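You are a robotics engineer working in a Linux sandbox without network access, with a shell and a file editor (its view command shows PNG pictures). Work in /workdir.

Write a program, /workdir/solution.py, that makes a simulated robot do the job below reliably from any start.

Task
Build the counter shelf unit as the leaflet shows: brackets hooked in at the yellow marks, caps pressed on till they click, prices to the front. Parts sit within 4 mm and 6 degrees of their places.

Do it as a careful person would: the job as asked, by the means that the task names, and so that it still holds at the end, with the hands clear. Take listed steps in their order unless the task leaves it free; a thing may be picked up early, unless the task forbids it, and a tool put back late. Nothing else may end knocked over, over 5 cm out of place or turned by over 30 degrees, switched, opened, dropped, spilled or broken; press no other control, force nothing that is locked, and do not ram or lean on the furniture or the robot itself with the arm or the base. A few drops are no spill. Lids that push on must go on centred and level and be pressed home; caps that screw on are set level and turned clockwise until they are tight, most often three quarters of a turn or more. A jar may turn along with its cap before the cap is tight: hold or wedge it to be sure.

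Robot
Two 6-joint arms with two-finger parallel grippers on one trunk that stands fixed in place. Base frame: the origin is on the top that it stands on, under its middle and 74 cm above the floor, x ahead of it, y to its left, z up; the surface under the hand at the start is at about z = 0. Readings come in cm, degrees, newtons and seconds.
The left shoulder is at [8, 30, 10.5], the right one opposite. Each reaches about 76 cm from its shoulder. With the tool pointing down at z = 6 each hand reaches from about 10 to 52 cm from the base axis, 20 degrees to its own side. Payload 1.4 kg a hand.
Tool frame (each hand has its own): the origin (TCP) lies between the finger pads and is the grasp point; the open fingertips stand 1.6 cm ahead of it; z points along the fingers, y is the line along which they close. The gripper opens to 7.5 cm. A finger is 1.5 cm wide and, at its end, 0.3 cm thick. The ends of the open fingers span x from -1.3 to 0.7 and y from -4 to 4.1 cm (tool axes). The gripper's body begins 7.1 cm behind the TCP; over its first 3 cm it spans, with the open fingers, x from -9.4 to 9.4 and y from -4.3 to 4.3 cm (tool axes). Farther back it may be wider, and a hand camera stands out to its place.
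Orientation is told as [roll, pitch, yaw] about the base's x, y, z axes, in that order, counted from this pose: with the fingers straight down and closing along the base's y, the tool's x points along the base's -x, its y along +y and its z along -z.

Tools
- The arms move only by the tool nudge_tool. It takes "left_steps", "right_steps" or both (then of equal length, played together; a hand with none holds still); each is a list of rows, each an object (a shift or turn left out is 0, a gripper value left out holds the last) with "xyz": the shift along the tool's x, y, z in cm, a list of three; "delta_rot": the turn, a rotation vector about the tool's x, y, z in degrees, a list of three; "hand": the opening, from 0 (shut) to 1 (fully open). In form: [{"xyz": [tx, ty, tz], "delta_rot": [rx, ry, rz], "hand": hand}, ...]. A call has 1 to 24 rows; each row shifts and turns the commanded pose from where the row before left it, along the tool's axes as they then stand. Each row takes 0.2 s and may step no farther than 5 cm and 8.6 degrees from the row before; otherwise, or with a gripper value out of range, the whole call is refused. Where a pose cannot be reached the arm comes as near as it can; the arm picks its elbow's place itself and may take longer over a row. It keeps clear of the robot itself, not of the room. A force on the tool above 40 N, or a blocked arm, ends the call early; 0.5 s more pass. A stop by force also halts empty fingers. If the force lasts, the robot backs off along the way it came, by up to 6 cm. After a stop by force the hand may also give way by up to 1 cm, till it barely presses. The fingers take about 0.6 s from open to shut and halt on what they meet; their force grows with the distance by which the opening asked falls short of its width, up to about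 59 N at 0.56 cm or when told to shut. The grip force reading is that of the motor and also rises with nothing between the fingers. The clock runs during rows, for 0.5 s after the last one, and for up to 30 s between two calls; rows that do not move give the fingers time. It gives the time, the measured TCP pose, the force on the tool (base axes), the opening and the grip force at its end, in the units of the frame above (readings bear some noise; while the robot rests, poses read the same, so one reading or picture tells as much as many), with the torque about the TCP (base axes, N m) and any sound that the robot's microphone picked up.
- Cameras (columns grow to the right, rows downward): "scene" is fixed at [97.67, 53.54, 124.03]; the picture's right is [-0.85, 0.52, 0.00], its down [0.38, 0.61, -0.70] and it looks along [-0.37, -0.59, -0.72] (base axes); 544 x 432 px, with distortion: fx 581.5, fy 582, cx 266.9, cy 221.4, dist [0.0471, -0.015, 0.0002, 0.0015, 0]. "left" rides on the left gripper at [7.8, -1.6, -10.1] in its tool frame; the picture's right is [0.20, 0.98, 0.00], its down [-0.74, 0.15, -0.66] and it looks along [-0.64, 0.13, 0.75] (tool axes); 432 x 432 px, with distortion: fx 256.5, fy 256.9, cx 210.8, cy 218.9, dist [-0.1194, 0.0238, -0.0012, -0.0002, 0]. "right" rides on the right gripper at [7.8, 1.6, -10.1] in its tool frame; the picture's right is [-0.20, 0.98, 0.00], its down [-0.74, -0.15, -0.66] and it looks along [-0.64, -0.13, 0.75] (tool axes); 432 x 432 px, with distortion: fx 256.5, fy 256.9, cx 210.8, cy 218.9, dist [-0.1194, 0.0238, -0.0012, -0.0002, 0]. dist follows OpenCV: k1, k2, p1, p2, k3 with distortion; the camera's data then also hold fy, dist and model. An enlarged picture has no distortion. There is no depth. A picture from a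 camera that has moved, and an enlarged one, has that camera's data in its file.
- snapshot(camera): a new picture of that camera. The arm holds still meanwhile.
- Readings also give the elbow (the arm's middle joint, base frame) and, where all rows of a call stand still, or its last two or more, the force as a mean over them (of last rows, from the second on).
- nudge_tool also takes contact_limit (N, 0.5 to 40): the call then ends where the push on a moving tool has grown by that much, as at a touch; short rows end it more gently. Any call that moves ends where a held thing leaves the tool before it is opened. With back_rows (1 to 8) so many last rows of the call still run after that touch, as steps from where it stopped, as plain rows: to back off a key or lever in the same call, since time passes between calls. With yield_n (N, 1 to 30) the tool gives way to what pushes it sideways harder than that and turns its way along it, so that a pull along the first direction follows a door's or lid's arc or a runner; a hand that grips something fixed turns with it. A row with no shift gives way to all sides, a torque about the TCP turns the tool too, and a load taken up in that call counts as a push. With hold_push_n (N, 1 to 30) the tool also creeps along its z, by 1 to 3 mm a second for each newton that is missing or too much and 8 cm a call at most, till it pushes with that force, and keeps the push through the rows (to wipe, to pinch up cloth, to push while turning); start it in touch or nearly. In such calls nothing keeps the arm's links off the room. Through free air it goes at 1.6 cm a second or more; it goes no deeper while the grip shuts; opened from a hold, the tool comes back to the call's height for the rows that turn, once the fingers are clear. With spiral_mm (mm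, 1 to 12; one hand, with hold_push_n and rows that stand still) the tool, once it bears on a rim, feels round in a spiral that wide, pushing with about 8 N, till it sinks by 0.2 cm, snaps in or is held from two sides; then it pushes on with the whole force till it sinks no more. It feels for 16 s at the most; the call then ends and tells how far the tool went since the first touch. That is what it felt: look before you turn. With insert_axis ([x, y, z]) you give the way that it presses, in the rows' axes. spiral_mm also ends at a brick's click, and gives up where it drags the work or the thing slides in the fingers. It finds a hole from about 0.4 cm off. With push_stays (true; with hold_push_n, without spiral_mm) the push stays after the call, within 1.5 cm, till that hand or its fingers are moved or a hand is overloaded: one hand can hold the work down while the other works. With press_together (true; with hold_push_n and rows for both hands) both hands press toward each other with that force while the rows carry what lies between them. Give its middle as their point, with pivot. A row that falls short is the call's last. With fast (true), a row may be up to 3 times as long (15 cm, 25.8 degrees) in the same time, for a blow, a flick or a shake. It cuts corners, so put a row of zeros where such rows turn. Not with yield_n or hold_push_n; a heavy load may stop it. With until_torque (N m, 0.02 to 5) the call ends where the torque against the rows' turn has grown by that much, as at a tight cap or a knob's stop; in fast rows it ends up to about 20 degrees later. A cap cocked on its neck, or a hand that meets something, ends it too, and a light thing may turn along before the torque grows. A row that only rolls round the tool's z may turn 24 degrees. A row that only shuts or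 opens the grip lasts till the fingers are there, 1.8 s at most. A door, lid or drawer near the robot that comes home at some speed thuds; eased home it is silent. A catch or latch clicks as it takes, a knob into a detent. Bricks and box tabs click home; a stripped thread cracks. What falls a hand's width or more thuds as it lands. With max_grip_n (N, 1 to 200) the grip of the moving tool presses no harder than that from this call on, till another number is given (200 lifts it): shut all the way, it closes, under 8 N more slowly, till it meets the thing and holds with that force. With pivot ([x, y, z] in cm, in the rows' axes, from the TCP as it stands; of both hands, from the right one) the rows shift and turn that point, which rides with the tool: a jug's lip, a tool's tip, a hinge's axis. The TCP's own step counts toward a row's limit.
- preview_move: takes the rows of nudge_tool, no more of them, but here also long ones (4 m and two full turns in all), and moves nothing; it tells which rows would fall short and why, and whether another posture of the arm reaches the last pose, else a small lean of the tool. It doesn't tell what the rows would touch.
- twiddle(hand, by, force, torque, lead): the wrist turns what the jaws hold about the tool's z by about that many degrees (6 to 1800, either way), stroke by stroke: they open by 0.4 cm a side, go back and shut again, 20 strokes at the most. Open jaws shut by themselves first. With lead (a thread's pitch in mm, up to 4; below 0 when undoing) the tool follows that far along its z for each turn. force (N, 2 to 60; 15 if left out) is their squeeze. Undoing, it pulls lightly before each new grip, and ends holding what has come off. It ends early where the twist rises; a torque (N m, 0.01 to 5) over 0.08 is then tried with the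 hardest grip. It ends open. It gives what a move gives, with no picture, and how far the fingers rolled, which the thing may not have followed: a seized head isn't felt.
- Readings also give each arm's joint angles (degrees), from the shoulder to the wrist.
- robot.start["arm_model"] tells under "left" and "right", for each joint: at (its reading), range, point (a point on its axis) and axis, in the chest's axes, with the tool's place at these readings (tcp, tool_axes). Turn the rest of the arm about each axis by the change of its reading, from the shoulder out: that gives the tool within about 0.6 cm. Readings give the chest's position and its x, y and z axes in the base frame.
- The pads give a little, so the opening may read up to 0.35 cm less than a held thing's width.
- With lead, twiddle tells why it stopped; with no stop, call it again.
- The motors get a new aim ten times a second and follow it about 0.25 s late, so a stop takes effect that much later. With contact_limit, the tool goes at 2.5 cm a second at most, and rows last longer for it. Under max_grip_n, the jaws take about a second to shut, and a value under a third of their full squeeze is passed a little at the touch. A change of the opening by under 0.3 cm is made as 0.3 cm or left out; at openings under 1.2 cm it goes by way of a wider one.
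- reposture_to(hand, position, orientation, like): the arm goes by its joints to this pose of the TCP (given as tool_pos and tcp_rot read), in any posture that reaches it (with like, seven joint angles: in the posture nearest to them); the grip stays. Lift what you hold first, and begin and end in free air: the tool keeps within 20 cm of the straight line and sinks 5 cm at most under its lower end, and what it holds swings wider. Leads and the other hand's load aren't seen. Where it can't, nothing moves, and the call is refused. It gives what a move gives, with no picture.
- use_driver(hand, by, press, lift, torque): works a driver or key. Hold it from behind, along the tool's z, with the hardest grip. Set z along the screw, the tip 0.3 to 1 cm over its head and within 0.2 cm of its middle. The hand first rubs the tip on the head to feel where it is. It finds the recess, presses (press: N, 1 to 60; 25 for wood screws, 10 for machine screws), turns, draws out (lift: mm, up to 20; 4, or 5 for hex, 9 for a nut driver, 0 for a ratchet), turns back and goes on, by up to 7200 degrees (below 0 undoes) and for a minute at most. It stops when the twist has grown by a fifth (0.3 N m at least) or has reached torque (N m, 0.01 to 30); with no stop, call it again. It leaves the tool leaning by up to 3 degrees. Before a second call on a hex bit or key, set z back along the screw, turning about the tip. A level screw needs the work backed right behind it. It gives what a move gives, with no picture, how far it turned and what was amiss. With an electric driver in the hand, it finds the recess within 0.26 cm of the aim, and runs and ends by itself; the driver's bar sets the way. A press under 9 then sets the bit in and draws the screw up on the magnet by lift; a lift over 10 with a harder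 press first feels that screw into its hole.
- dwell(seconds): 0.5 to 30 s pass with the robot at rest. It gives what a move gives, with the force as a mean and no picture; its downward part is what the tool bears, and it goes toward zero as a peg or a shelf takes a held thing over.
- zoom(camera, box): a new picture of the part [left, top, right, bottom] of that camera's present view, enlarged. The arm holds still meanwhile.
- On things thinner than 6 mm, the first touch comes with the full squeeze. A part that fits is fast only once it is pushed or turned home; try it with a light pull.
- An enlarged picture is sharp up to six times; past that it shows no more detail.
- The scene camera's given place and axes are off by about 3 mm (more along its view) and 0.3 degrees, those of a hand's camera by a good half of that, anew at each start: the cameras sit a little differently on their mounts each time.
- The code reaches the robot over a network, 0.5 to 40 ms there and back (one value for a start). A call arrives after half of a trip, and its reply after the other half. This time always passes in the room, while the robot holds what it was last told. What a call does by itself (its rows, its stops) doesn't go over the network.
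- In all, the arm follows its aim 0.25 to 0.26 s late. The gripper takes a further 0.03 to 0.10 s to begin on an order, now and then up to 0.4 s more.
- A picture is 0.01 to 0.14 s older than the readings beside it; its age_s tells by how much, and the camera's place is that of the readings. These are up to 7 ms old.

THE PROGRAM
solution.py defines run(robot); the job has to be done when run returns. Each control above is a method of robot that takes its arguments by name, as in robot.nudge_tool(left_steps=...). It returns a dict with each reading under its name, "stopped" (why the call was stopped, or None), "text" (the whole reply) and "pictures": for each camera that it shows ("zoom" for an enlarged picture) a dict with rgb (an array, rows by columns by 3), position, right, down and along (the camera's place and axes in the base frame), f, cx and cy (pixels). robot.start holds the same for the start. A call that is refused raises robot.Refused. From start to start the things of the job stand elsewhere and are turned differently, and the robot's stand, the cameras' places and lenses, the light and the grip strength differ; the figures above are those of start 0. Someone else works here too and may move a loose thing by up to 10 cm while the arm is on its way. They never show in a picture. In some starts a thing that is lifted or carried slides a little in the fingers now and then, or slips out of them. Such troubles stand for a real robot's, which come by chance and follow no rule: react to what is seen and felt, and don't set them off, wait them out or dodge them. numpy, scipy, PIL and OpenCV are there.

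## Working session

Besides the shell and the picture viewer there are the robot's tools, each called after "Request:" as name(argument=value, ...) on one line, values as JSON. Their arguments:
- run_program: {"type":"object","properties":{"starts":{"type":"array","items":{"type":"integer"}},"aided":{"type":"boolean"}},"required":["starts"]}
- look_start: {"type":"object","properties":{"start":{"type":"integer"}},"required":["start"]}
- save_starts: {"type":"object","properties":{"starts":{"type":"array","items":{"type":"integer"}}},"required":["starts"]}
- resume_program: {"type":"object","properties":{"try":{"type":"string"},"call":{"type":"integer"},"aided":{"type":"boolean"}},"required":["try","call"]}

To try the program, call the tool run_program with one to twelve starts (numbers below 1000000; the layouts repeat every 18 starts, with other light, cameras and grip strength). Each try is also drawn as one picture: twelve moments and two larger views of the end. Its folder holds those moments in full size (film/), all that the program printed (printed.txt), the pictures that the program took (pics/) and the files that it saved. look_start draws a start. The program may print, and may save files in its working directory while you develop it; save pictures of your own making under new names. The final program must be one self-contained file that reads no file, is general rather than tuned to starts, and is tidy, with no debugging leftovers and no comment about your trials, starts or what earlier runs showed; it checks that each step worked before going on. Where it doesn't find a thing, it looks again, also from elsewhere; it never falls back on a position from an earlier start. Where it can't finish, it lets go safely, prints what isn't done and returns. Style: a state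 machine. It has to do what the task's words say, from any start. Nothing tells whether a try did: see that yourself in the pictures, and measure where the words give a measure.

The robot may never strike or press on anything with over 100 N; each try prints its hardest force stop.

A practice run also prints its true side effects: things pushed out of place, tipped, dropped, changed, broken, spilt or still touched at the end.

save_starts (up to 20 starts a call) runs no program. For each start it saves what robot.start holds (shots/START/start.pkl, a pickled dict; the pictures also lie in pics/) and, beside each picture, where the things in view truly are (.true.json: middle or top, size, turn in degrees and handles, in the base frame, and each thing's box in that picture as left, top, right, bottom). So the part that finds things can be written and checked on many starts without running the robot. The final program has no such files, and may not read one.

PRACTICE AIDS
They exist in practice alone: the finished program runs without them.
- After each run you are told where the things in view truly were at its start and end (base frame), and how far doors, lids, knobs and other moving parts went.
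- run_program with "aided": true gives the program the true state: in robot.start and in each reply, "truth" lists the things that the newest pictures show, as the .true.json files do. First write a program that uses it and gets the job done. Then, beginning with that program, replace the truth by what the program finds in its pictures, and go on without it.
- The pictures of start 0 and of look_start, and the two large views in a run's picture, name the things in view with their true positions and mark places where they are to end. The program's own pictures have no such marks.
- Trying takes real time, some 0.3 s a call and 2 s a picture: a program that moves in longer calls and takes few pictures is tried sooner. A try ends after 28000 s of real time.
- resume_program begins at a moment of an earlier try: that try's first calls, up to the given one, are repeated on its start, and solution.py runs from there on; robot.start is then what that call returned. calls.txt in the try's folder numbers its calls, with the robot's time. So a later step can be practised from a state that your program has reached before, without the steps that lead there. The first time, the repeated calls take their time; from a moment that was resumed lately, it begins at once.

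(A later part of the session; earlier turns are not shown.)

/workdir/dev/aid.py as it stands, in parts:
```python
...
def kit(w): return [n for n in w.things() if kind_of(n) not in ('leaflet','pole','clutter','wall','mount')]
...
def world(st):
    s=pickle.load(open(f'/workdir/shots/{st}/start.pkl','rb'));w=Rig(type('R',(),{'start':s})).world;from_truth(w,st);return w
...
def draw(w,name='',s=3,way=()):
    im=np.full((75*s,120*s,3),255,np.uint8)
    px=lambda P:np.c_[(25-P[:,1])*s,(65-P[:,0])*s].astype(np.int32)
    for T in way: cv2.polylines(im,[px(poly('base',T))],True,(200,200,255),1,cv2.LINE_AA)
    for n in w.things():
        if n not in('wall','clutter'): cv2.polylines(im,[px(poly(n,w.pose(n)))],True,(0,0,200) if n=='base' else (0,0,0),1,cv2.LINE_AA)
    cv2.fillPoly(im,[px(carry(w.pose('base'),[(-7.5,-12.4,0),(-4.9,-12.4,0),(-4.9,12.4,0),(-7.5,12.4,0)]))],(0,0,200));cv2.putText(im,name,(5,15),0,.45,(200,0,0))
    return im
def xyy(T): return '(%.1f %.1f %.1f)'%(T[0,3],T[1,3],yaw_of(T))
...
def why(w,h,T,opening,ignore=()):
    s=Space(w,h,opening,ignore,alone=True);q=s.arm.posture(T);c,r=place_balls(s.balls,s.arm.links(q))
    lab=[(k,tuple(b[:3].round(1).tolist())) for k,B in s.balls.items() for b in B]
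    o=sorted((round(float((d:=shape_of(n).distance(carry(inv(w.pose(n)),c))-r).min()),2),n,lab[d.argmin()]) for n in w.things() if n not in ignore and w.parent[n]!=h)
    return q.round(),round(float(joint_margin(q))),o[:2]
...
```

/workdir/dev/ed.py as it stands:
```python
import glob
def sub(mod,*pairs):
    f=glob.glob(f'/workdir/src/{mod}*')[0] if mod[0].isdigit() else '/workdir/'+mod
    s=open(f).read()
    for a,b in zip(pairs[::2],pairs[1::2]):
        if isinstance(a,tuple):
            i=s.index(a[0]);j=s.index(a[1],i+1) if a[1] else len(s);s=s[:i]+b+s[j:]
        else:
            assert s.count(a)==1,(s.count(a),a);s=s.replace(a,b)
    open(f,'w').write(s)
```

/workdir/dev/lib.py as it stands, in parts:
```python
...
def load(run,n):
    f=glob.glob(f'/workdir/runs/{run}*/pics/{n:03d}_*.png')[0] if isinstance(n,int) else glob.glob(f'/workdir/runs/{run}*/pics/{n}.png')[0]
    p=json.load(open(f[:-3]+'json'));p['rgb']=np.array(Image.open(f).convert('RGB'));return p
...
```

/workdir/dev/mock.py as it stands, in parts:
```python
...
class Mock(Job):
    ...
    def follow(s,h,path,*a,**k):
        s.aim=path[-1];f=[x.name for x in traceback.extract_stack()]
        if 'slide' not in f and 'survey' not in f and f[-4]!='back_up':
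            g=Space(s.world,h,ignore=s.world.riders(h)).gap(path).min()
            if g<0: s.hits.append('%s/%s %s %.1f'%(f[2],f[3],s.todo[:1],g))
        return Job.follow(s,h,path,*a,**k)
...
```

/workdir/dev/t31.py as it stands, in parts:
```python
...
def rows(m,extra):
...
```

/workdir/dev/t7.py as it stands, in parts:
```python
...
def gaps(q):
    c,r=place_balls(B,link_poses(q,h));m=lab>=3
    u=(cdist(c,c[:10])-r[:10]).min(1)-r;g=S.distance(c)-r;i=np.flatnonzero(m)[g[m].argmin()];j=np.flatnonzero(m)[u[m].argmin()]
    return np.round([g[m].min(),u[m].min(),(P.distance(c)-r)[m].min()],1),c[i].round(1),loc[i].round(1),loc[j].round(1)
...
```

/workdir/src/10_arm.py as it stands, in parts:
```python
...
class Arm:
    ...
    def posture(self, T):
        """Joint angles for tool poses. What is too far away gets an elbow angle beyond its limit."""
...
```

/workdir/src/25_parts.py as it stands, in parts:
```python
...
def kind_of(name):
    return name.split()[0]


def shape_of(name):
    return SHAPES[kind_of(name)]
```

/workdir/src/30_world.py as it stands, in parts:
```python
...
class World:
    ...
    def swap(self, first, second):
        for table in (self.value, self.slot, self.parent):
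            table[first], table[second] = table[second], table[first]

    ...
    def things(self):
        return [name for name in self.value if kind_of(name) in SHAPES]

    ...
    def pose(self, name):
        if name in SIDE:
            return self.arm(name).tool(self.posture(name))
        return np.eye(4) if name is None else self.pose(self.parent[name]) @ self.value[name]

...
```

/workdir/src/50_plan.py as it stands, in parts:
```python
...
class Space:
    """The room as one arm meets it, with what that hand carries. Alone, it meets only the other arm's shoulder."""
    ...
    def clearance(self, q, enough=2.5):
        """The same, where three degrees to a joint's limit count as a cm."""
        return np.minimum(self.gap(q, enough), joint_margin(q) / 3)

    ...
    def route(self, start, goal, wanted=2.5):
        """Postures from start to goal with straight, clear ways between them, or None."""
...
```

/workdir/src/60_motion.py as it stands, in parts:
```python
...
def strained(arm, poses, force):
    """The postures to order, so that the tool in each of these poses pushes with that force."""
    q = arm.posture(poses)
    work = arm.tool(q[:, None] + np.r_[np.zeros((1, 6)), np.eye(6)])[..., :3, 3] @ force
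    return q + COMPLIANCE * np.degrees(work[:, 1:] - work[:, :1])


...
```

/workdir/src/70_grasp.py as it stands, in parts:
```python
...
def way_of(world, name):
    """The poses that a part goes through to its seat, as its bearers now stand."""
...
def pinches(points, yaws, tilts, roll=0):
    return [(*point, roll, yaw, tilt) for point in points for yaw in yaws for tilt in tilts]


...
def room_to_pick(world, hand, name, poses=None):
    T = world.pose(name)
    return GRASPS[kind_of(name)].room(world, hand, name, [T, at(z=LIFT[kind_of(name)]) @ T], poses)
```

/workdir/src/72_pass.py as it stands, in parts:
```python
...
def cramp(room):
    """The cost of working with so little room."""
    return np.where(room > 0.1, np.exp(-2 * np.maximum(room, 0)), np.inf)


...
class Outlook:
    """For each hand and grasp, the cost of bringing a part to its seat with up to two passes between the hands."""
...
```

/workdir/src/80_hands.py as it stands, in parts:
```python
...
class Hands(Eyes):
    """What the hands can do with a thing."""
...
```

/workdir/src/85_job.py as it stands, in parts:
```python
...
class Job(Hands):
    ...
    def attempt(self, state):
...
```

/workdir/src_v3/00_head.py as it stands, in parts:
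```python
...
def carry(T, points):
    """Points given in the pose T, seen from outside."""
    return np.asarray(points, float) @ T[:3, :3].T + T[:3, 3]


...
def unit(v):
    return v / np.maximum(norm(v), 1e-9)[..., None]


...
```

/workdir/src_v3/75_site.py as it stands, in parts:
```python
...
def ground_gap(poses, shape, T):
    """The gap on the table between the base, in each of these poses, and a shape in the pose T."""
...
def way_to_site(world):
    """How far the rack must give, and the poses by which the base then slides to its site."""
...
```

```bash
cd /workdir && cat > /tmp/e.py <<'E'
import sys;sys.path.insert(0,'/workdir/dev')
from ed import sub
sub('60',"space.route(start, q) or space.route(start, q, 1.0)","space.route(start, q, 2.5) or space.route(start, q, 1.2) or space.route(start, q, 0.3)")
sub('50',"goal, wanted=2.5)","goal, wanted)")
E
python /tmp/e.py; (python dev/mock.py 9 10 11 12 13 14 15 16 17 > tmp/m2.txt 2>&1 &); sleep 500; cat tmp/m[12].txt | cut -c1-330 | tr -d "'\""
```

```text
[ 0.4  0.  -0.2  2.4 -2.8 -0.6] [-0.6  0.3  0.4 -0.8 -0.8  2.1]
0 CCMMB u1 u2 p1 p2 p3 c1 c2 b1++ b2+ s1+ r1 b3 b4+ s2+ r2+ R R [] [hand_over/reach [shelf 2] -0.0] | 860 s, 319 pics, cpu 73
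[-0.5  0.6 -0.1  0.2 -0.8 -0.1] [-0.5 -0.3 -0.3  1.3  0.8  0.5]
1 CCMMB u1 u2 p1 p2 p3 c1 c2 b1+ b2+ s1+ r1 b3 b4+ s2+ r2+ R R [] [] | 856 s, 314 pics, cpu 85
[ 0.4 -0.6 -0.2 -1.3  1.4  0.1] [ 0.1  0.3 -0.   2.3  2.1  1.8]
2 CCMMBB u1 u2 p1 p2 p3 c1 c2 b1+ b2+ s1+ r1 b3 b4+ s2+ r2 R R [] [back_up/let_go [upright 1] -0.1, back_up/let_go [upright 1] -0.1, back_up/let_go [upright 1] -0.1, back_up/let_go [upright 1] -0.1, seat/seat [panel 1] -0.1, seat/seat [panel 1] -0.0] | 848 s, 317 pics, cpu 75
[ 0.  -0.3  0.6 -0.8  2.3  0.1] [ 0.7 -0.7 -0.6 -1.   1.8 -1.9]
3 CCMMMBB u1 u2 p1 p2 p3 c1 c2 b1++ b2+ s1+ r1 b3+ b4+ s2+ r2+ R R [] [back_up/let_go [upright 1] -0.1, back_up/let_go [upright 1] -0.1, seat/seat [panel 1] -0.2, seat/seat [panel 1] -0.5] | 951 s, 337 pics, cpu 74
[ 0.7 -0.7 -0.4 -2.2  2.3 -0.5] [ 0.9 -0.4 -0.9 -1.4 -1.8  2.2]
4 CCMMMBB u1 u2 p1 p2 p3 c1 c2 b1+ b2+ s1+ r1 b3 b4+ s2+ r2 R R [] [back_up/let_go [upright 1] -0.1, back_up/let_go [upright 1] -0.1, back_up/let_go [upright 1] -0.0] | 874 s, 322 pics, cpu 78
[ 0.7 -0.4 -0.4  2.2  0.4 -1.4] [-0.5  0.3 -0.5 -0.3  0.6  3.2]
5 CCMMMBB u1 u2 p1 p2 p3 c1 c2 b1++ b2+ s1 r1 b3+ b4+ s2+ r2+ R R R R [] [back_up/let_go [upright 1] -0.1, back_up/let_go [upright 1] -0.1, back_up/let_go [upright 1] -0.1, seat/seat [panel 2] -0.3, seat/seat [panel 2] -0.3] | 969 s, 342 pics, cpu 84
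[ 0.5 -0.8 -0.5  1.7 -0.8 -2.7] [-0.5  0.2  0.2  0.8 -2.1 -3.3]
6 CCMMMBB u1 u2 p1 p2 p3 c1 c2 b1++ b2+ s1+ r1 b3+ b4+ s2+ r2 R R [] [back_up/let_go [upright 1] -0.1, back_up/let_go [upright 1] -0.1, back_up/let_go [upright 1] -0.0, seat/seat [panel 1] -0.4] | 929 s, 332 pics, cpu 86
[ 0.  -0.4 -0.3  1.  -1.2 -0.7] [ 0.2  0.2  0.4 -0.3  1.2 -3. ]
clear_way: no hand can slide the rack
clear_way: no hand can slide the rack
clear_way: no hand can slide the rack
clear_way: no hand can slide the rack
clear_way: no hand can slide the rack
clear_way: no hand can slide the rack
clear_way: no hand can slide the rack
clear_way: no hand can slide the rack
clear_way: no hand can slide the rack
7 CCCCCCCCCC [] [] | 73 s, 15 pics, cpu 7
[-0.8 -0.4  1.  -3.   0.5 -1.4] [-0.2 -0.6 -0.8 -0.4  0.5 -0.5]
8 CCMMMMBB u1 u2 p1 p2 p3 c1 c2 b1+ b2+ s1+ r1 b3+ b4+ s2+ r2 R R R R [the rack is not back in its place] [back_up/let_go [upright 1] -0.1, back_up/let_go [upright 1] -0.0, back_up/let_go [upright 1] -0.1] | 942 s, 342 pics, cpu 88
[ 0.1 -0.3  0.2  2.   0.4  3.7] [ 0.2  0.4 -0.  -0.5  0.2 -2.4]
9 CCMMBB u1 u2 p1 p2 p3 c1 c2 b1++ b2+ s1+ r1 b3 b4+ s2+ r2 R R [] [calibrate/travel [upright 1] -0.2, back_up/let_go [upright 1] -0.1, back_up/let_go [upright 1] -0.0, back_up/let_go [upright 1] -0.1, back_up/let_go [upright 1] -0.2] | 924 s, 322 pics, cpu 202
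[ 0.4 -0.1 -0.2 -0.1 -0.5  2.2] [-0.5 -0.4 -0.2 -1.1 -1.6 -0. ]
10 CCMMBB u1 u2 p1 p2 p3 c1 c2 b1+ b2+ s1+ r1 b3 b4+ s2+ r2 R R [] [back_up/let_go [upright 1] -0.1, back_up/let_go [upright 1] -0.1] | 852 s, 317 pics, cpu 84
[-0.8  0.2 -0.7 -3.1 -2.6 -1. ] [ 0.3 -0.7 -0.   3.2  0.  -1.9]
11 CCMMBB u1 u2 p1 p2 p3 c1 c2 b1+ b2+ s1+ r1 b3 b4+ s2+ r2 R R [] [back_up/let_go [upright 1] -0.1, back_up/let_go [upright 1] -0.1, back_up/let_go [upright 1] -0.1] | 844 s, 317 pics, cpu 80
[-0.1 -0.3  0.2 -0.9  2.1 -1. ] [ 0.5 -0.5 -0.   1.7  0.8 -0.9]
12 CCMMMMMMMMMM [] [] | 168 s, 64 pics, cpu 15
[-0.3  0.7 -0.2  0.1  1.1  2.8] [ 0.4  0.7 -0.4  2.6 -1.7  0.9]
13 CCMMMBB u1 u2 p1 p2 p3 c1 c2 b1+ b2+ s1+ r1 b3 b4+ s2+ r2 R R [] [back_up/let_go [upright 1] -0.1, back_up/let_go [upright 1] -0.1] | 875 s, 322 pics, cpu 75
```

```bash
cd /workdir && cat > dev/t35.py <<'E'
from mock import *
def upto(st,stop):
    job=Mock(type('R',(),{'start':pickle.load(open(f'/workdir/shots/{st%18}/start.pkl','rb')),'Refused':KeyError}));job.st=st;job.pics=0;state=job.survey
    while state and not stop(job,state.__name__): state=job.attempt(state)
    return job
if __name__=='__main__':
    j=upto(7,lambda j,s:s=='clear_way');w=j.world;print(xyy(w.pose('rack')),way_to_site(w)[0])
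    for h in SIDE:
        for P in RACK_SHOVES: print(h,why(w,h,w.pose('rack')@P,5,['rack']))
    s0=Hands.slider
    def slider(s,name,way,poses):
        r=s0(s,name,way,poses);print(name,xyy(way[0]),len(way),r[0],r[2],xyy(way[r[2]-1]),(r[1]@PAD)[:3,3]);return r
    Hands.slider=slider
    j=upto(12,lambda j,s:s=='pick')
E
python dev/t35.py; tail -n 8 tmp/m2.txt | cut -c1-330 | tr -d "'\"" | sed 's/back_up.let_go .upright 1. -0..,*//g'
```

```text
[ 0.  -0.4 -0.3  1.  -1.2 -0.7] [ 0.2  0.2  0.4 -0.3  1.2 -3. ]
(34.2 -4.8 2.0) 9
right (array([ 65.,   6., 121.,  44.,  19.,  62.]), 44, [(-0.76, 'mount right', (1, (0.0, 0.0, 0.0))), (-0.56, 'upright 2', (3, (-7.2, 0.0, 7.4)))])
right (array([ 71.,   3., 125.,  39.,  29.,  66.]), 49, [(-0.77, 'mount right', (1, (0.0, 0.0, 0.0))), (0.2, 'upright 2', (6, (-8.4, 4.0, -6.3)))])
right (array([ 77.,   2., 129.,  36.,  39.,  71.]), 46, [(-0.77, 'mount right', (1, (0.0, 0.0, 0.0))), (-0.33, 'pole', (6, (8.4, 1.7, -10.9)))])
right (array([ 82.,   3., 132.,  33.,  50.,  76.]), 38, [(-0.83, 'pole', (6, (8.4, 1.7, -10.9))), (-0.77, 'mount right', (1, (0.0, 0.0, 0.0)))])
right (array([ 87.,   6., 134.,  31.,  60.,  82.]), 28, [(-0.83, 'pole', (6, (8.4, 1.7, -10.9))), (-0.77, 'mount right', (1, (0.0, 0.0, 0.0)))])
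left (array([-70.,  22., 100.,  52., -19., -68.]), 36, [(-0.65, 'mount left', (1, (0.0, 0.0, 0.0))), (0.13, 'upright 2', (6, (-8.4, 4.0, -6.3)))])
left (array([-75.,  20., 103.,  49., -29., -72.]), 39, [(-0.65, 'mount left', (1, (0.0, 0.0, 0.0))), (0.2, 'upright 2', (6, (-8.4, 4.0, -6.3)))])
left (array([-79.,  20., 106.,  46., -39., -76.]), 42, [(-0.65, 'mount left', (1, (0.0, 0.0, 0.0))), (-0.14, 'pole', (6, (8.4, -1.7, -10.9)))])
left (array([-84.,  21., 108.,  45., -50., -80.]), 38, [(-0.66, 'mount left', (1, (0.0, 0.0, 0.0))), (-0.59, 'pole', (6, (8.4, -1.7, -10.9)))])
left (array([-88.,  24., 109.,  46., -60., -86.]), 28, [(-0.66, 'mount left', (1, (0.0, 0.0, 0.0))), (-0.58, 'pole', (6, (8.4, -1.7, -10.9)))])
[-0.1 -0.3  0.2 -0.9  2.1 -1. ] [ 0.5 -0.5 -0.   1.7  0.8 -0.9]
rack (31.5 -9.9 0.0) 7 left 7 (44.0 -9.9 0.0) [-13.5   1.5   1.7]
base (22.8 -36.5 0.0) 18 right 2 (22.5 -35.6 0.0) [-6.24 11.5   3.7 ]
base (22.8 -36.5 0.0) 18 right 2 (22.5 -35.6 0.0) [-6.24 11.5   3.7 ]
base (22.8 -36.5 0.0) 18 right 2 (22.5 -35.6 0.0) [-6.24 11.5   3.7 ]
base (22.8 -36.5 0.0) 18 right 2 (22.5 -35.6 0.0) [-6.24 11.5   3.7 ]
base (22.8 -36.5 0.0) 18 right 2 (22.5 -35.6 0.0) [-6.24 11.5   3.7 ]
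base (22.8 -36.5 0.0) 18 right 2 (22.5 -35.6 0.0) [-6.24 11.5   3.7 ]
base (22.8 -36.5 0.0) 18 right 2 (22.5 -35.6 0.0) [-6.24 11.5   3.7 ]
base (22.8 -36.5 0.0) 18 right 2 (22.5 -35.6 0.0) [-6.24 11.5   3.7 ]
base (22.8 -36.5 0.0) 18 right 2 (22.5 -35.6 0.0) [-6.24 11.5   3.7 ]
[ 0.4 -0.1 -0.2 -0.1 -0.5  2.2] [-0.5 -0.4 -0.2 -1.1 -1.6 -0. ]
10 CCMMBB u1 u2 p1 p2 p3 c1 c2 b1+ b2+ s1+ r1 b3 b4+ s2+ r2 R R [] [ ] | 852 s, 317 pics, cpu 84
[-0.8  0.2 -0.7 -3.1 -2.6 -1. ] [ 0.3 -0.7 -0.   3.2  0.  -1.9]
11 CCMMBB u1 u2 p1 p2 p3 c1 c2 b1+ b2+ s1+ r1 b3 b4+ s2+ r2 R R [] [  ] | 844 s, 317 pics, cpu 80
[-0.1 -0.3  0.2 -0.9  2.1 -1. ] [ 0.5 -0.5 -0.   1.7  0.8 -0.9]
12 CCMMMMMMMMMM [] [] | 168 s, 64 pics, cpu 15
[-0.3  0.7 -0.2  0.1  1.1  2.8] [ 0.4  0.7 -0.4  2.6 -1.7  0.9]
13 CCMMMBB u1 u2 p1 p2 p3 c1 c2 b1+ b2+ s1+ r1 b3 b4+ s2+ r2 R R [] [ ] | 875 s, 322 pics, cpu 75
```

```bash
cd /workdir && cat > dev/t36.py <<'E'
from t35 import *
Mock.calibrate=lambda s:(setattr(s,'rack_home',s.world.pose('rack')),s.clear_way)[1]
j=upto(int(sys.argv[1]),lambda j,s:s=='move_base');w=j.world;way=[w.pose('base')]+way_to_site(w)[1];print(*map(xyy,way[:7]),xyy(w.pose('leaflet')))
G=GRASPS['base'];poses=G.poses;forces=13*unit(np.diff([T[:3,3] for T in way],axis=0))+RELIEF['base']
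for h in SIDE:
    arm,body=w.arm(h),Space(w,h,5,j.kit()+['leaflet'],alone=True,floor=-10);body.arm=RECKONED[h]
    room=Space(w,h,5,['base'],alone=True).room((np.array(way)[:,None]@poses)[:,:,None]);room[0]=G.room(w,h,'base',way[:1],poses)[0]
    orders=np.array([strained(arm,T@poses,f) for T,f in zip(way,[forces[0],*forces])]);strain=np.abs(orders-arm.posture(np.array(way)[:,None]@poses)).max(-1);B=np.array([body.clearance(q) for q in orders])
    for k in np.flatnonzero(room[0]>-.3): print(h,G.rows[k,[1,4,5]],room[:5,k].round(1),strain[:5,k].round(),B[:5,k].round(1),orders[1,k].round())
Image.fromarray(draw(w,s=5,way=way)).save('tmp/a.png')
E
python dev/t36.py 12; cat tmp/m2.txt | tail -n 3 | cut -c1-200
```

```text
[-0.1 -0.3  0.2 -0.9  2.1 -1. ] [ 0.5 -0.5 -0.   1.7  0.8 -0.9]
(22.8 -36.5 0.0) (22.5 -35.6 0.0) (21.0 -33.4 0.0) (21.0 -31.2 0.0) (21.0 -29.0 0.0) (21.0 -26.7 0.0) (21.0 -24.5 0.0) (10.7 -70.0 4.0)
right [-11.5 270.  -40. ] [-0.3 -0.4 -0.9 -0.7  0.8] [19. 19. 19. 19. 19.] [-6.3 -5.9 -4.9 -4.  -3.2] [-72.  34. 101. 106. -13.  14.]
right [-11.5 270.  -30. ] [1.2 0.8 0.6 0.7 1.9] [20. 20. 19. 19. 19.] [-3.9 -3.6 -2.8 -2.1 -1.6] [-71.  25. 107.  99. -12.  17.]
right [-11.5 270.  -20. ] [2.2 2.5 2.4 2.5 1.7] [19. 19. 19. 18. 18.] [-1.3 -1.1 -0.6 -0.1  0.2] [-69.  16. 113.  91. -10.  19.]
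right [-11.5 270.  -10. ] [2.5 2.5 2.5 2.5 1.6] [18. 18. 18. 17. 17.] [ 1.4  1.5  1.2  1.4 -0.2] [-67.   6. 120.  83.  -7.  22.]
right [-11.5 270.    0. ] [2.5 2.5 2.5 2.4 1.6] [17. 17. 17. 16. 15.] [ 2.2  1.8 -0.3  1.1 -0.7] [-65.  -3. 126.  75.  -4.  25.]
right [-11.5 270.   10. ] [2.5 2.5 2.5 1.9 1.6] [15. 15. 15. 13. 13.] [ 2.   1.5 -0.6  0.9 -0.9] [-61. -12. 133.  67.   1.  28.]
right [-11.5 270.   20. ] [2.5 2.5 2.5 1.5 1.5] [13. 13. 13. 10. 10.] [ 2.2  1.4 -0.8  0.9 -0.8] [-57. -21. 140.  58.   7.  31.]
right [-11.5 270.   30. ] [2.5 2.5 2.1 1.3 1.1] [10. 10. 11.  7.  6.] [ 2.4  1.6 -0.2  0.8 -0.7] [-51. -30. 146.  50.  15.  35.]
right [-11.5 270.   40. ] [2.5 2.5 1.5 1.  0.3] [8. 8. 9. 4. 5.] [ 2.5  1.9  0.1  0.9 -0.6] [-44. -37. 152.  43.  25.  38.]
right [ -8.  90. -20.] [ 0.  -0.4 -2.5 -2.5 -2.9] [7. 6. 8. 3. 3.] [-1.7 -2.3 -4.9 -2.5 -2.2] [ -22.  -39.  153.   64.   15. -112.]
right [ -8. 270. -40.] [-0.3 -0.9  0.2  1.2  0.8] [19. 19. 19. 19. 18.] [-4.8 -4.5 -3.6 -2.8 -2.2] [-70.  28. 111. 102. -14.  16.]
right [ -8. 270. -30.] [0.8 0.5 1.3 1.2 0.8] [19. 19. 19. 19. 18.] [-2.8 -2.5 -1.9 -1.3 -0.9] [-68.  19. 116.  96. -13.  19.]
right [ -8. 270. -20.] [2.4 2.4 2.1 1.3 0.9] [19. 19. 19. 18. 18.] [-0.6 -0.4 -0.5 -0.3 -1.2] [-67.   9. 122.  89. -11.  22.]
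right [ -8. 270. -10.] [2.5 2.5 1.9 1.5 1.1] [18. 18. 18. 17. 16.] [ 1.8  1.8 -0.5 -1.  -2.2] [-64.  -0. 127.  83.  -8.  25.]
right [ -8. 270.   0.] [2.5 2.5 1.7 1.6 1.5] [17. 17. 17. 15. 14.] [ 1.8  1.5 -0.5 -1.6 -2.7] [-61. -10. 133.  76.  -4.  29.]
right [ -8. 270.  10.] [2.5 2.5 1.6 1.6 0.6] [15. 15. 15. 12. 11.] [ 1.4  1.1 -0.9 -1.8 -3.1] [-56. -19. 138.  69.   1.  33.]
right [ -8. 270.  20.] [ 2.5  2.5  1.5  1.2 -0.4] [13. 13. 13.  9.  8.] [ 1.2  0.9 -1.  -1.7 -3. ] [-50. -28. 143.  63.   8.  38.]
right [ -8. 270.  30.] [ 2.4  2.5  1.3  0.2 -1.3] [10. 10. 11.  6.  7.] [ 1.2  0.9 -1.2 -1.5 -2.4] [-42. -36. 148.  57.  17.  43.]
right [ -8. 270.  40.] [ 2.   2.4  1.  -0.6 -1.9] [7. 7. 9. 5. 6.] [ 1.3  1.1 -1.2 -1.3 -2.1] [-32. -42. 153.  53.  29.  50.]
right [ -4. 270. -30.] [2.  2.5 0.8 0.7 0.2] [19. 19. 19. 18. 18.] [-1.7 -1.5 -1.8 -1.1 -2.2] [-65.  12. 126.  93. -15.  22.]
right [ -4. 270. -20.] [2.4 2.5 0.9 0.7 0.1] [19. 19. 19. 17. 17.] [ 0.1  0.1 -2.6 -2.  -2.7] [-63.   2. 130.  88. -13.  26.]
right [ -4. 270. -10.] [ 2.3  2.5  1.2  1.  -0.8] [18. 18. 18. 16. 15.] [ 0.2 -0.6 -3.4 -2.6 -3.2] [-59.  -8. 134.  83. -10.  30.]
right [ -4. 270.   0.] [ 2.3  2.5  1.5  0.1 -1.6] [16. 16. 17. 13. 12.] [-0.3 -1.1 -4.  -3.2 -3.6] [-54. -18. 139.  77.  -6.  35.]
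right [ -4. 270.  10.] [ 2.3  2.5  1.  -0.8 -2.2] [14. 14. 15. 10. 10.] [-0.5 -1.3 -3.9 -3.7 -3.6] [-48. -27. 142.  73.   0.  41.]
right [ -4. 270.  20.] [ 2.2  2.5 -0.1 -1.5 -2.7] [12. 12. 13.  9.  9.] [-0.6 -1.4 -4.  -3.5 -3.1] [-39. -35. 146.  68.   9.  48.]
right [ -4. 270.  30.] [ 2.   1.5 -1.1 -2.2 -2.8] [ 9.  9. 11.  8.  8.] [-0.5 -1.2 -3.8 -2.8 -2.4] [-27. -41. 149.  66.  20.  58.]
right [ -4. 270.  40.] [ 1.5  0.7 -1.7 -2.6 -1.2] [6. 6. 8. 6. 5.] [-0.4 -1.2 -3.9 -2.2 -2.2] [-13. -42. 151.  66.  33.  72.]
right [ 0. 90. 10.] [-0.1 -1.6 -3.2 -3.2 -3.1] [11. 11. 12. 10. 10.] [-3.1 -3.4 -4.6 -3.1 -1.8] [ -25.  -34.  145.   85.  -18. -114.]
right [  0. 270. -20.] [ 1.7  2.2  0.5 -1.2 -2.3] [18. 18. 19. 16. 15.] [-0.9 -1.5 -4.  -3.3 -4.1] [-57.  -6. 138.  87. -16.  31.]
right [  0. 270. -10.] [ 1.8  2.3 -0.4 -1.9 -2.7] [17. 17. 18. 14. 12.] [-1.9 -2.3 -4.7 -3.7 -4.2] [-52. -16. 141.  83. -13.  37.]
right [  0. 270.   0.] [ 1.7  1.4 -1.3 -2.5 -2.9] [16. 15. 16. 10. 11.] [-2.5 -3.  -5.2 -3.7 -3.9] [-46. -26. 143.  80.  -7.  44.]
right [  0. 270.  10.] [ 0.8  0.6 -2.  -3.  -3.1] [13. 13. 14. 11. 11.] [-2.9 -3.5 -4.8 -3.5 -3.1] [-36. -34. 145.  76.  -0.  53.]
right [  0. 270.  20.] [ 0.1 -0.1 -2.5 -3.2 -3.2] [10. 10. 11. 10.  9.] [-3.  -3.5 -5.1 -2.7 -2.1] [-23. -39. 147.  74.  10.  64.]
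right [  4. 270. -20.] [ 0.4  0.2 -2.1 -2.5 -2.6] [18. 17. 18. 13. 11.] [-2.4 -2.9 -4.9 -4.5 -4.3] [-50. -14. 144.  86. -20.  38.]
right [  8.  90. -50.] [0.6 0.6 0.  0.6 0.6] [5. 5. 6. 4. 4.] [ 0.7  0.4 -1.2  0.6  1.2] [ 61.  16. 135.  79.  19. -19.]
right [  8.  90. -40.] [0.2 1.1 0.2 0.8 1.3] [3. 2. 4. 3. 3.] [ 0.6  0.8 -1.   1.1  1.6] [ 59.   5. 137.  74.  16. -24.]
right [ 11.5  90.  -50. ] [0.6 0.6 0.6 0.6 0.6] [5. 5. 6. 4. 4.] [ 1.2  1.1 -0.2  0.8 -0.1] [ 65.  22. 127.  82.  15. -16.]
right [ 11.5  90.  -40. ] [1.  1.8 0.9 2.  2.5] [2. 2. 5. 3. 3.] [ 1.6  1.3 -0.2  2.1  2.5] [ 64.  11. 130.  76.  13. -20.]
right [ 11.5  90.  -30. ] [1.4 2.  1.1 1.8 2.5] [3. 3. 5. 3. 3.] [ 1.9  1.7 -0.   2.5  2.5] [ 61.   1. 133.  71.   9. -25.]
right [ 11.5  90.  -20. ] [0.9 2.  1.  1.7 2.5] [4. 4. 6. 6. 6.] [2.5 2.2 0.2 2.5 2.5] [ 57. -10. 135.  66.   4. -31.]
right [ 11.5  90.  -10. ] [0.1 1.2 1.3 1.6 2.5] [6. 6. 7. 8. 9.] [2.5 2.5 0.6 2.5 2.5] [ 51. -20. 138.  63.  -2. -37.]
left [ 11.5 270.   60. ] [0.7 0.9 0.9 0.9 0.9] [4. 4. 6. 3. 3.] [-1.3 -0.7  0.3  2.1  2.4] [-78.  25. 107. -16.  14.   6.]
12 CCMMMMMMMMMM [] [] | 168 s, 64 pics, cpu 15
[-0.3  0.7 -0.2  0.1  1.1  2.8] [ 0.4  0.7 -0.4  2.6 -1.7  0.9]
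13 CCMMMBB u1 u2 p1 p2 p3 c1 c2 b1+ b2+ s1+ r1 b3 b4+ s2+ r2 R R [] ["back_up/let_go ['upright 1'] -0.1", "back_up/let_go ['upright 1'] -0.1"] | 875 s, 322 pics, cpu 75
```

```bash
cd /workdir && pkill -f mock.py; cat > /tmp/e.py <<'E'
import sys;sys.path.insert(0,'/workdir/dev')
from ed import sub
sub('50',"        return np.minimum(gaps[:, 2:]","        gaps[:, :upper] *= 3  # the upper arm strays least\n        return np.minimum(gaps[:, 2:]")
sub('75',"SITE = at(20)  # midway between the arms, where both reach all of the unit","SITE = at(22)  # midway between the arms",
"    fixed = np.min([ground_gap(poses, shape_of(name), world.pose(name)) - name.startswith('mount') for name in world.things()\n                    if not {name, world.parent[name]} & {'base', 'rack', 'wall'}], 0)\n",
"    fixed = {name: ground_gap(poses, shape_of(name), world.pose(name)) for name in world.things()\n             if not {name, world.parent[name]} & {'base', 'rack', 'wall'}}\n",
"for margin, shift in itertools.product((1.0, 0.2), range(14)):\n        gaps = np.minimum(fixed, ground_gap(poses, SHAPES['rack'], rack @ at(shift)))",
"for (margin, berth), shift in itertools.product(((1.0, 3.3), (0.2, 1)), range(15)):  # the hand needs a berth round the shoulder\n        gaps = np.min([ground_gap(poses, SHAPES['rack'], rack @ at(shift))] + [gap - berth * ('mount' in name) for name, gap in fixed.items()], 0)")
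sub('80',"def slider(self, name, way, poses):","def slider(self, name, way, poses, opening=5):","Space(world, hand, 5, self.kit()","Space(world, hand, opening, self.kit()","Space(world, hand, 5, moving","Space(world, hand, opening, moving",
"GRASPS[name].room(world, hand, name, way[:1], poses)[0]","Space(world, hand, 1.4 * opening, [name], alone=True).room(way[0] @ poses[:, None])")
sub('85',"way, RACK_SHOVES)","way, RACK_SHOVES, 0)","pinches([(-13.5, 1.5, 1.7)], (0,), range(20, 61, 10))","pinches([(-13.5, 1.5, 1.7)], (-20, 0, 20), range(15, 61, 5))",
"at(max(carry(self.rack_home, SHAPES['rack'].bounds)[:, 0].min() - SHAPES['base'].high[0] + 2.5, 14.3))","at(np.clip(carry(self.rack_home, SHAPES['rack'].bounds)[:, 0].min() - SHAPES['base'].high[0] + 2.5, 14.3, 19))")
E
python /tmp/e.py; cat > dev/t37.py <<'E'
from t35 import *
Mock.calibrate=lambda s:(setattr(s,'rack_home',s.world.pose('rack')),s.clear_way)[1]
s0=Hands.slider
def slider(s,name,way,*a):
    r=s0(s,name,way,*a);L.append('%s%s%s'%(name[0],r[0][0].upper(),xyy(way[r[2]-1])));return r
Hands.slider=slider
def pick(s):
    w=s.world;L.append('site'+xyy(w.pose('base')))
    for n in STEPS:
        if FULL:
            o=Outlook(w,n,50);c,k=min(((cramp(room_to_pick(w,h,x)[0])+o.costs[h]).min(),x) for h in SIDE for x in s.todo if kind_of(x)==kind_of(n));w.swap(n,k)
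            if c>.9: L.append('%s%s:%.1f'%(n[0],n[-1],c))
        w.put(n,inv(w.pose('base'))@way_of(w,n)[-1],np.zeros(6),'base');s.todo.pop(0)
    for h in SIDE: w.joints[h]=REST[h]
    return s.return_rack
Mock.pick=pick
Mock.travel=lambda s,h,q:s.follow(h,[q],[np.zeros(6)],0)
import mock;mock.print=lambda *a:None
FULL=sys.argv[1]=='f'
for st in map(int,sys.argv[2:]):
    L=[];j=upto(st,lambda j,s:False);print(st,*L,j.faults,flush=True)
E
python dev/t37.py f 3 5 6 8 12 21 23 24 26 30 > tmp/m1.txt 2>&1 & python dev/t37.py f 0 1 2 4 7 9 10 11 13 14 15 16 17 19 > tmp/m2.txt 2>&1; wait; cat tmp/m[12].txt | uniq | sed 's/\.0//g'
```

```text
Still running in the background as job /tmp/bash_jobs.1000/ad039defd0ce (pid 9980).
```

```bash
cd /workdir; ls /tmp/bash_jobs.1000/ad039defd0ce; cat /tmp/bash_jobs.1000/ad039defd0ce/rc; cat tmp/m[12].txt | uniq | sed 's/\.0//g' | cut -c1-250; wc -l src/*.py
```

```text
pid
stderr
stdout
waiter
3 rL(47 -14.9 0) bR(23 -29 0) bL(22 0 0) site(14.3 0 0) s2:0.9 r2:1.3 rR(34.5 -14.9 -0) []
5 rL(44.3 -14.6 0) rR(46.8 -14.6 0) bR(23.5 -29 0) bR(22 0 0) site(14.3 -0 0) r2:1.1 rR(34.6 -14.6 -0) rL(34.6 -14.6 0) rR(34.6 -14.6 0) []
6 rR(47 -9.9 0) bL(22 0 0) site(14.3 0 0) rR(34.5 -9.9 0) []
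8 rL(44.8 -10.7 -1) rL(47.3 -10.7 -1) bL(24 -4.5 0) bR(22 0 0) site(14.3 0 0) rR(34.7 -10.5 -1) rL(34.7 -10.5 -1) rL(34.7 -10.5 -1) ['the rack is not back in its place']
12 rL(47 -9.9 0) bL(22 0 0) site(14.3 0 0) rR(34.5 -9.9 -0) []
21 rL(47 -14.9 0) bR(23 -29 0) bL(22 0 0) site(14.3 0 0) r2:1.2 rR(34.5 -14.9 -0) []
23 rR(44.3 -14.6 0) rL(46.8 -14.6 -0) bR(23.5 -29 0) bR(22 0 0) site(14.3 -0 0) r2:1 rR(34.6 -14.6 -0) rL(34.6 -14.6 0) rR(34.6 -14.6 0) []
24 rL(47 -9.9 0) bL(22 0 0) site(14.3 -0 0) rR(34.5 -9.9 -0) []
26 rR(44.8 -10.7 -1) rL(47.3 -10.7 -1) bL(24 -4.5 0) bR(22 0 0) site(14.3 -0 0) rR(34.7 -10.5 -1) rL(34.7 -10.5 -1) rL(34.7 -10.5 -1) ['the rack is not back in its place']
30 rR(47 -9.9 0) bL(22 0 0) site(14.3 -0 0) rR(34.5 -9.9 -0) []
0 rL(49 -9.9 0) bR(22 0 0) site(19 -0 0) r2:1.4 rR(40.7 -9.9 -0) []
1 rL(57 -10.1 1) bR(22 0 0) site(19 -0 0) s2:0.9 r2:1 rR(46.9 -10.3 1) rR(40.7 -10.4 1) []
2 rL(47 0.1 0) bL(22 0 0) site(18 0 0) rL(38.3 0.1 0) []
4 rL(47 -4.9 0) bR(22 0 0) site(18 -0 0) rL(38.3 -4.9 0) []
7 rR(47.7 -4.3 2) bL(22 0 0) site(15.3 0 0) rL(36 -4.7 2) []
9 rL(47 5.1 0) bL(22 0 0) site(18 0 0) s2:1.3 rL(38.3 5.1 -0) []
10 rR(47 -4.9 0) bL(22 0 0) site(18 0 0) rL(38.3 -4.9 -0) []
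11 rR(47 0.1 0) bL(22 0 0) site(18 -0 0) rL(38.3 0.1 0) []
13 rR(46.9 -10.3 0) bR(22 0 0) site(17.9 -0 0) rR(38.2 -10.3 0) []
14 rL(47 5.1 0) bL(22 0 0) site(18 0 0) s2:inf rL(38.3 5.1 -0) []
15 rR(47 0.1 0) bL(22 0 0) site(18 0 0) rL(38.3 0.1 0) []
    90 src/00_head.py
   108 src/10_arm.py
    85 src/20_shape.py
    81 src/25_parts.py
   138 src/30_world.py
   141 src/40_vision.py
    88 src/45_search.py
   137 src/50_plan.py
   191 src/60_motion.py
   100 src/70_grasp.py
    58 src/72_pass.py
    50 src/75_site.py
   165 src/78_eyes.py
   151 src/80_hands.py
   339 src/85_job.py
  1922 totalcat: /tmp/bash_jobs.1000/ad039defd0ce/rc: No such file or directory
```

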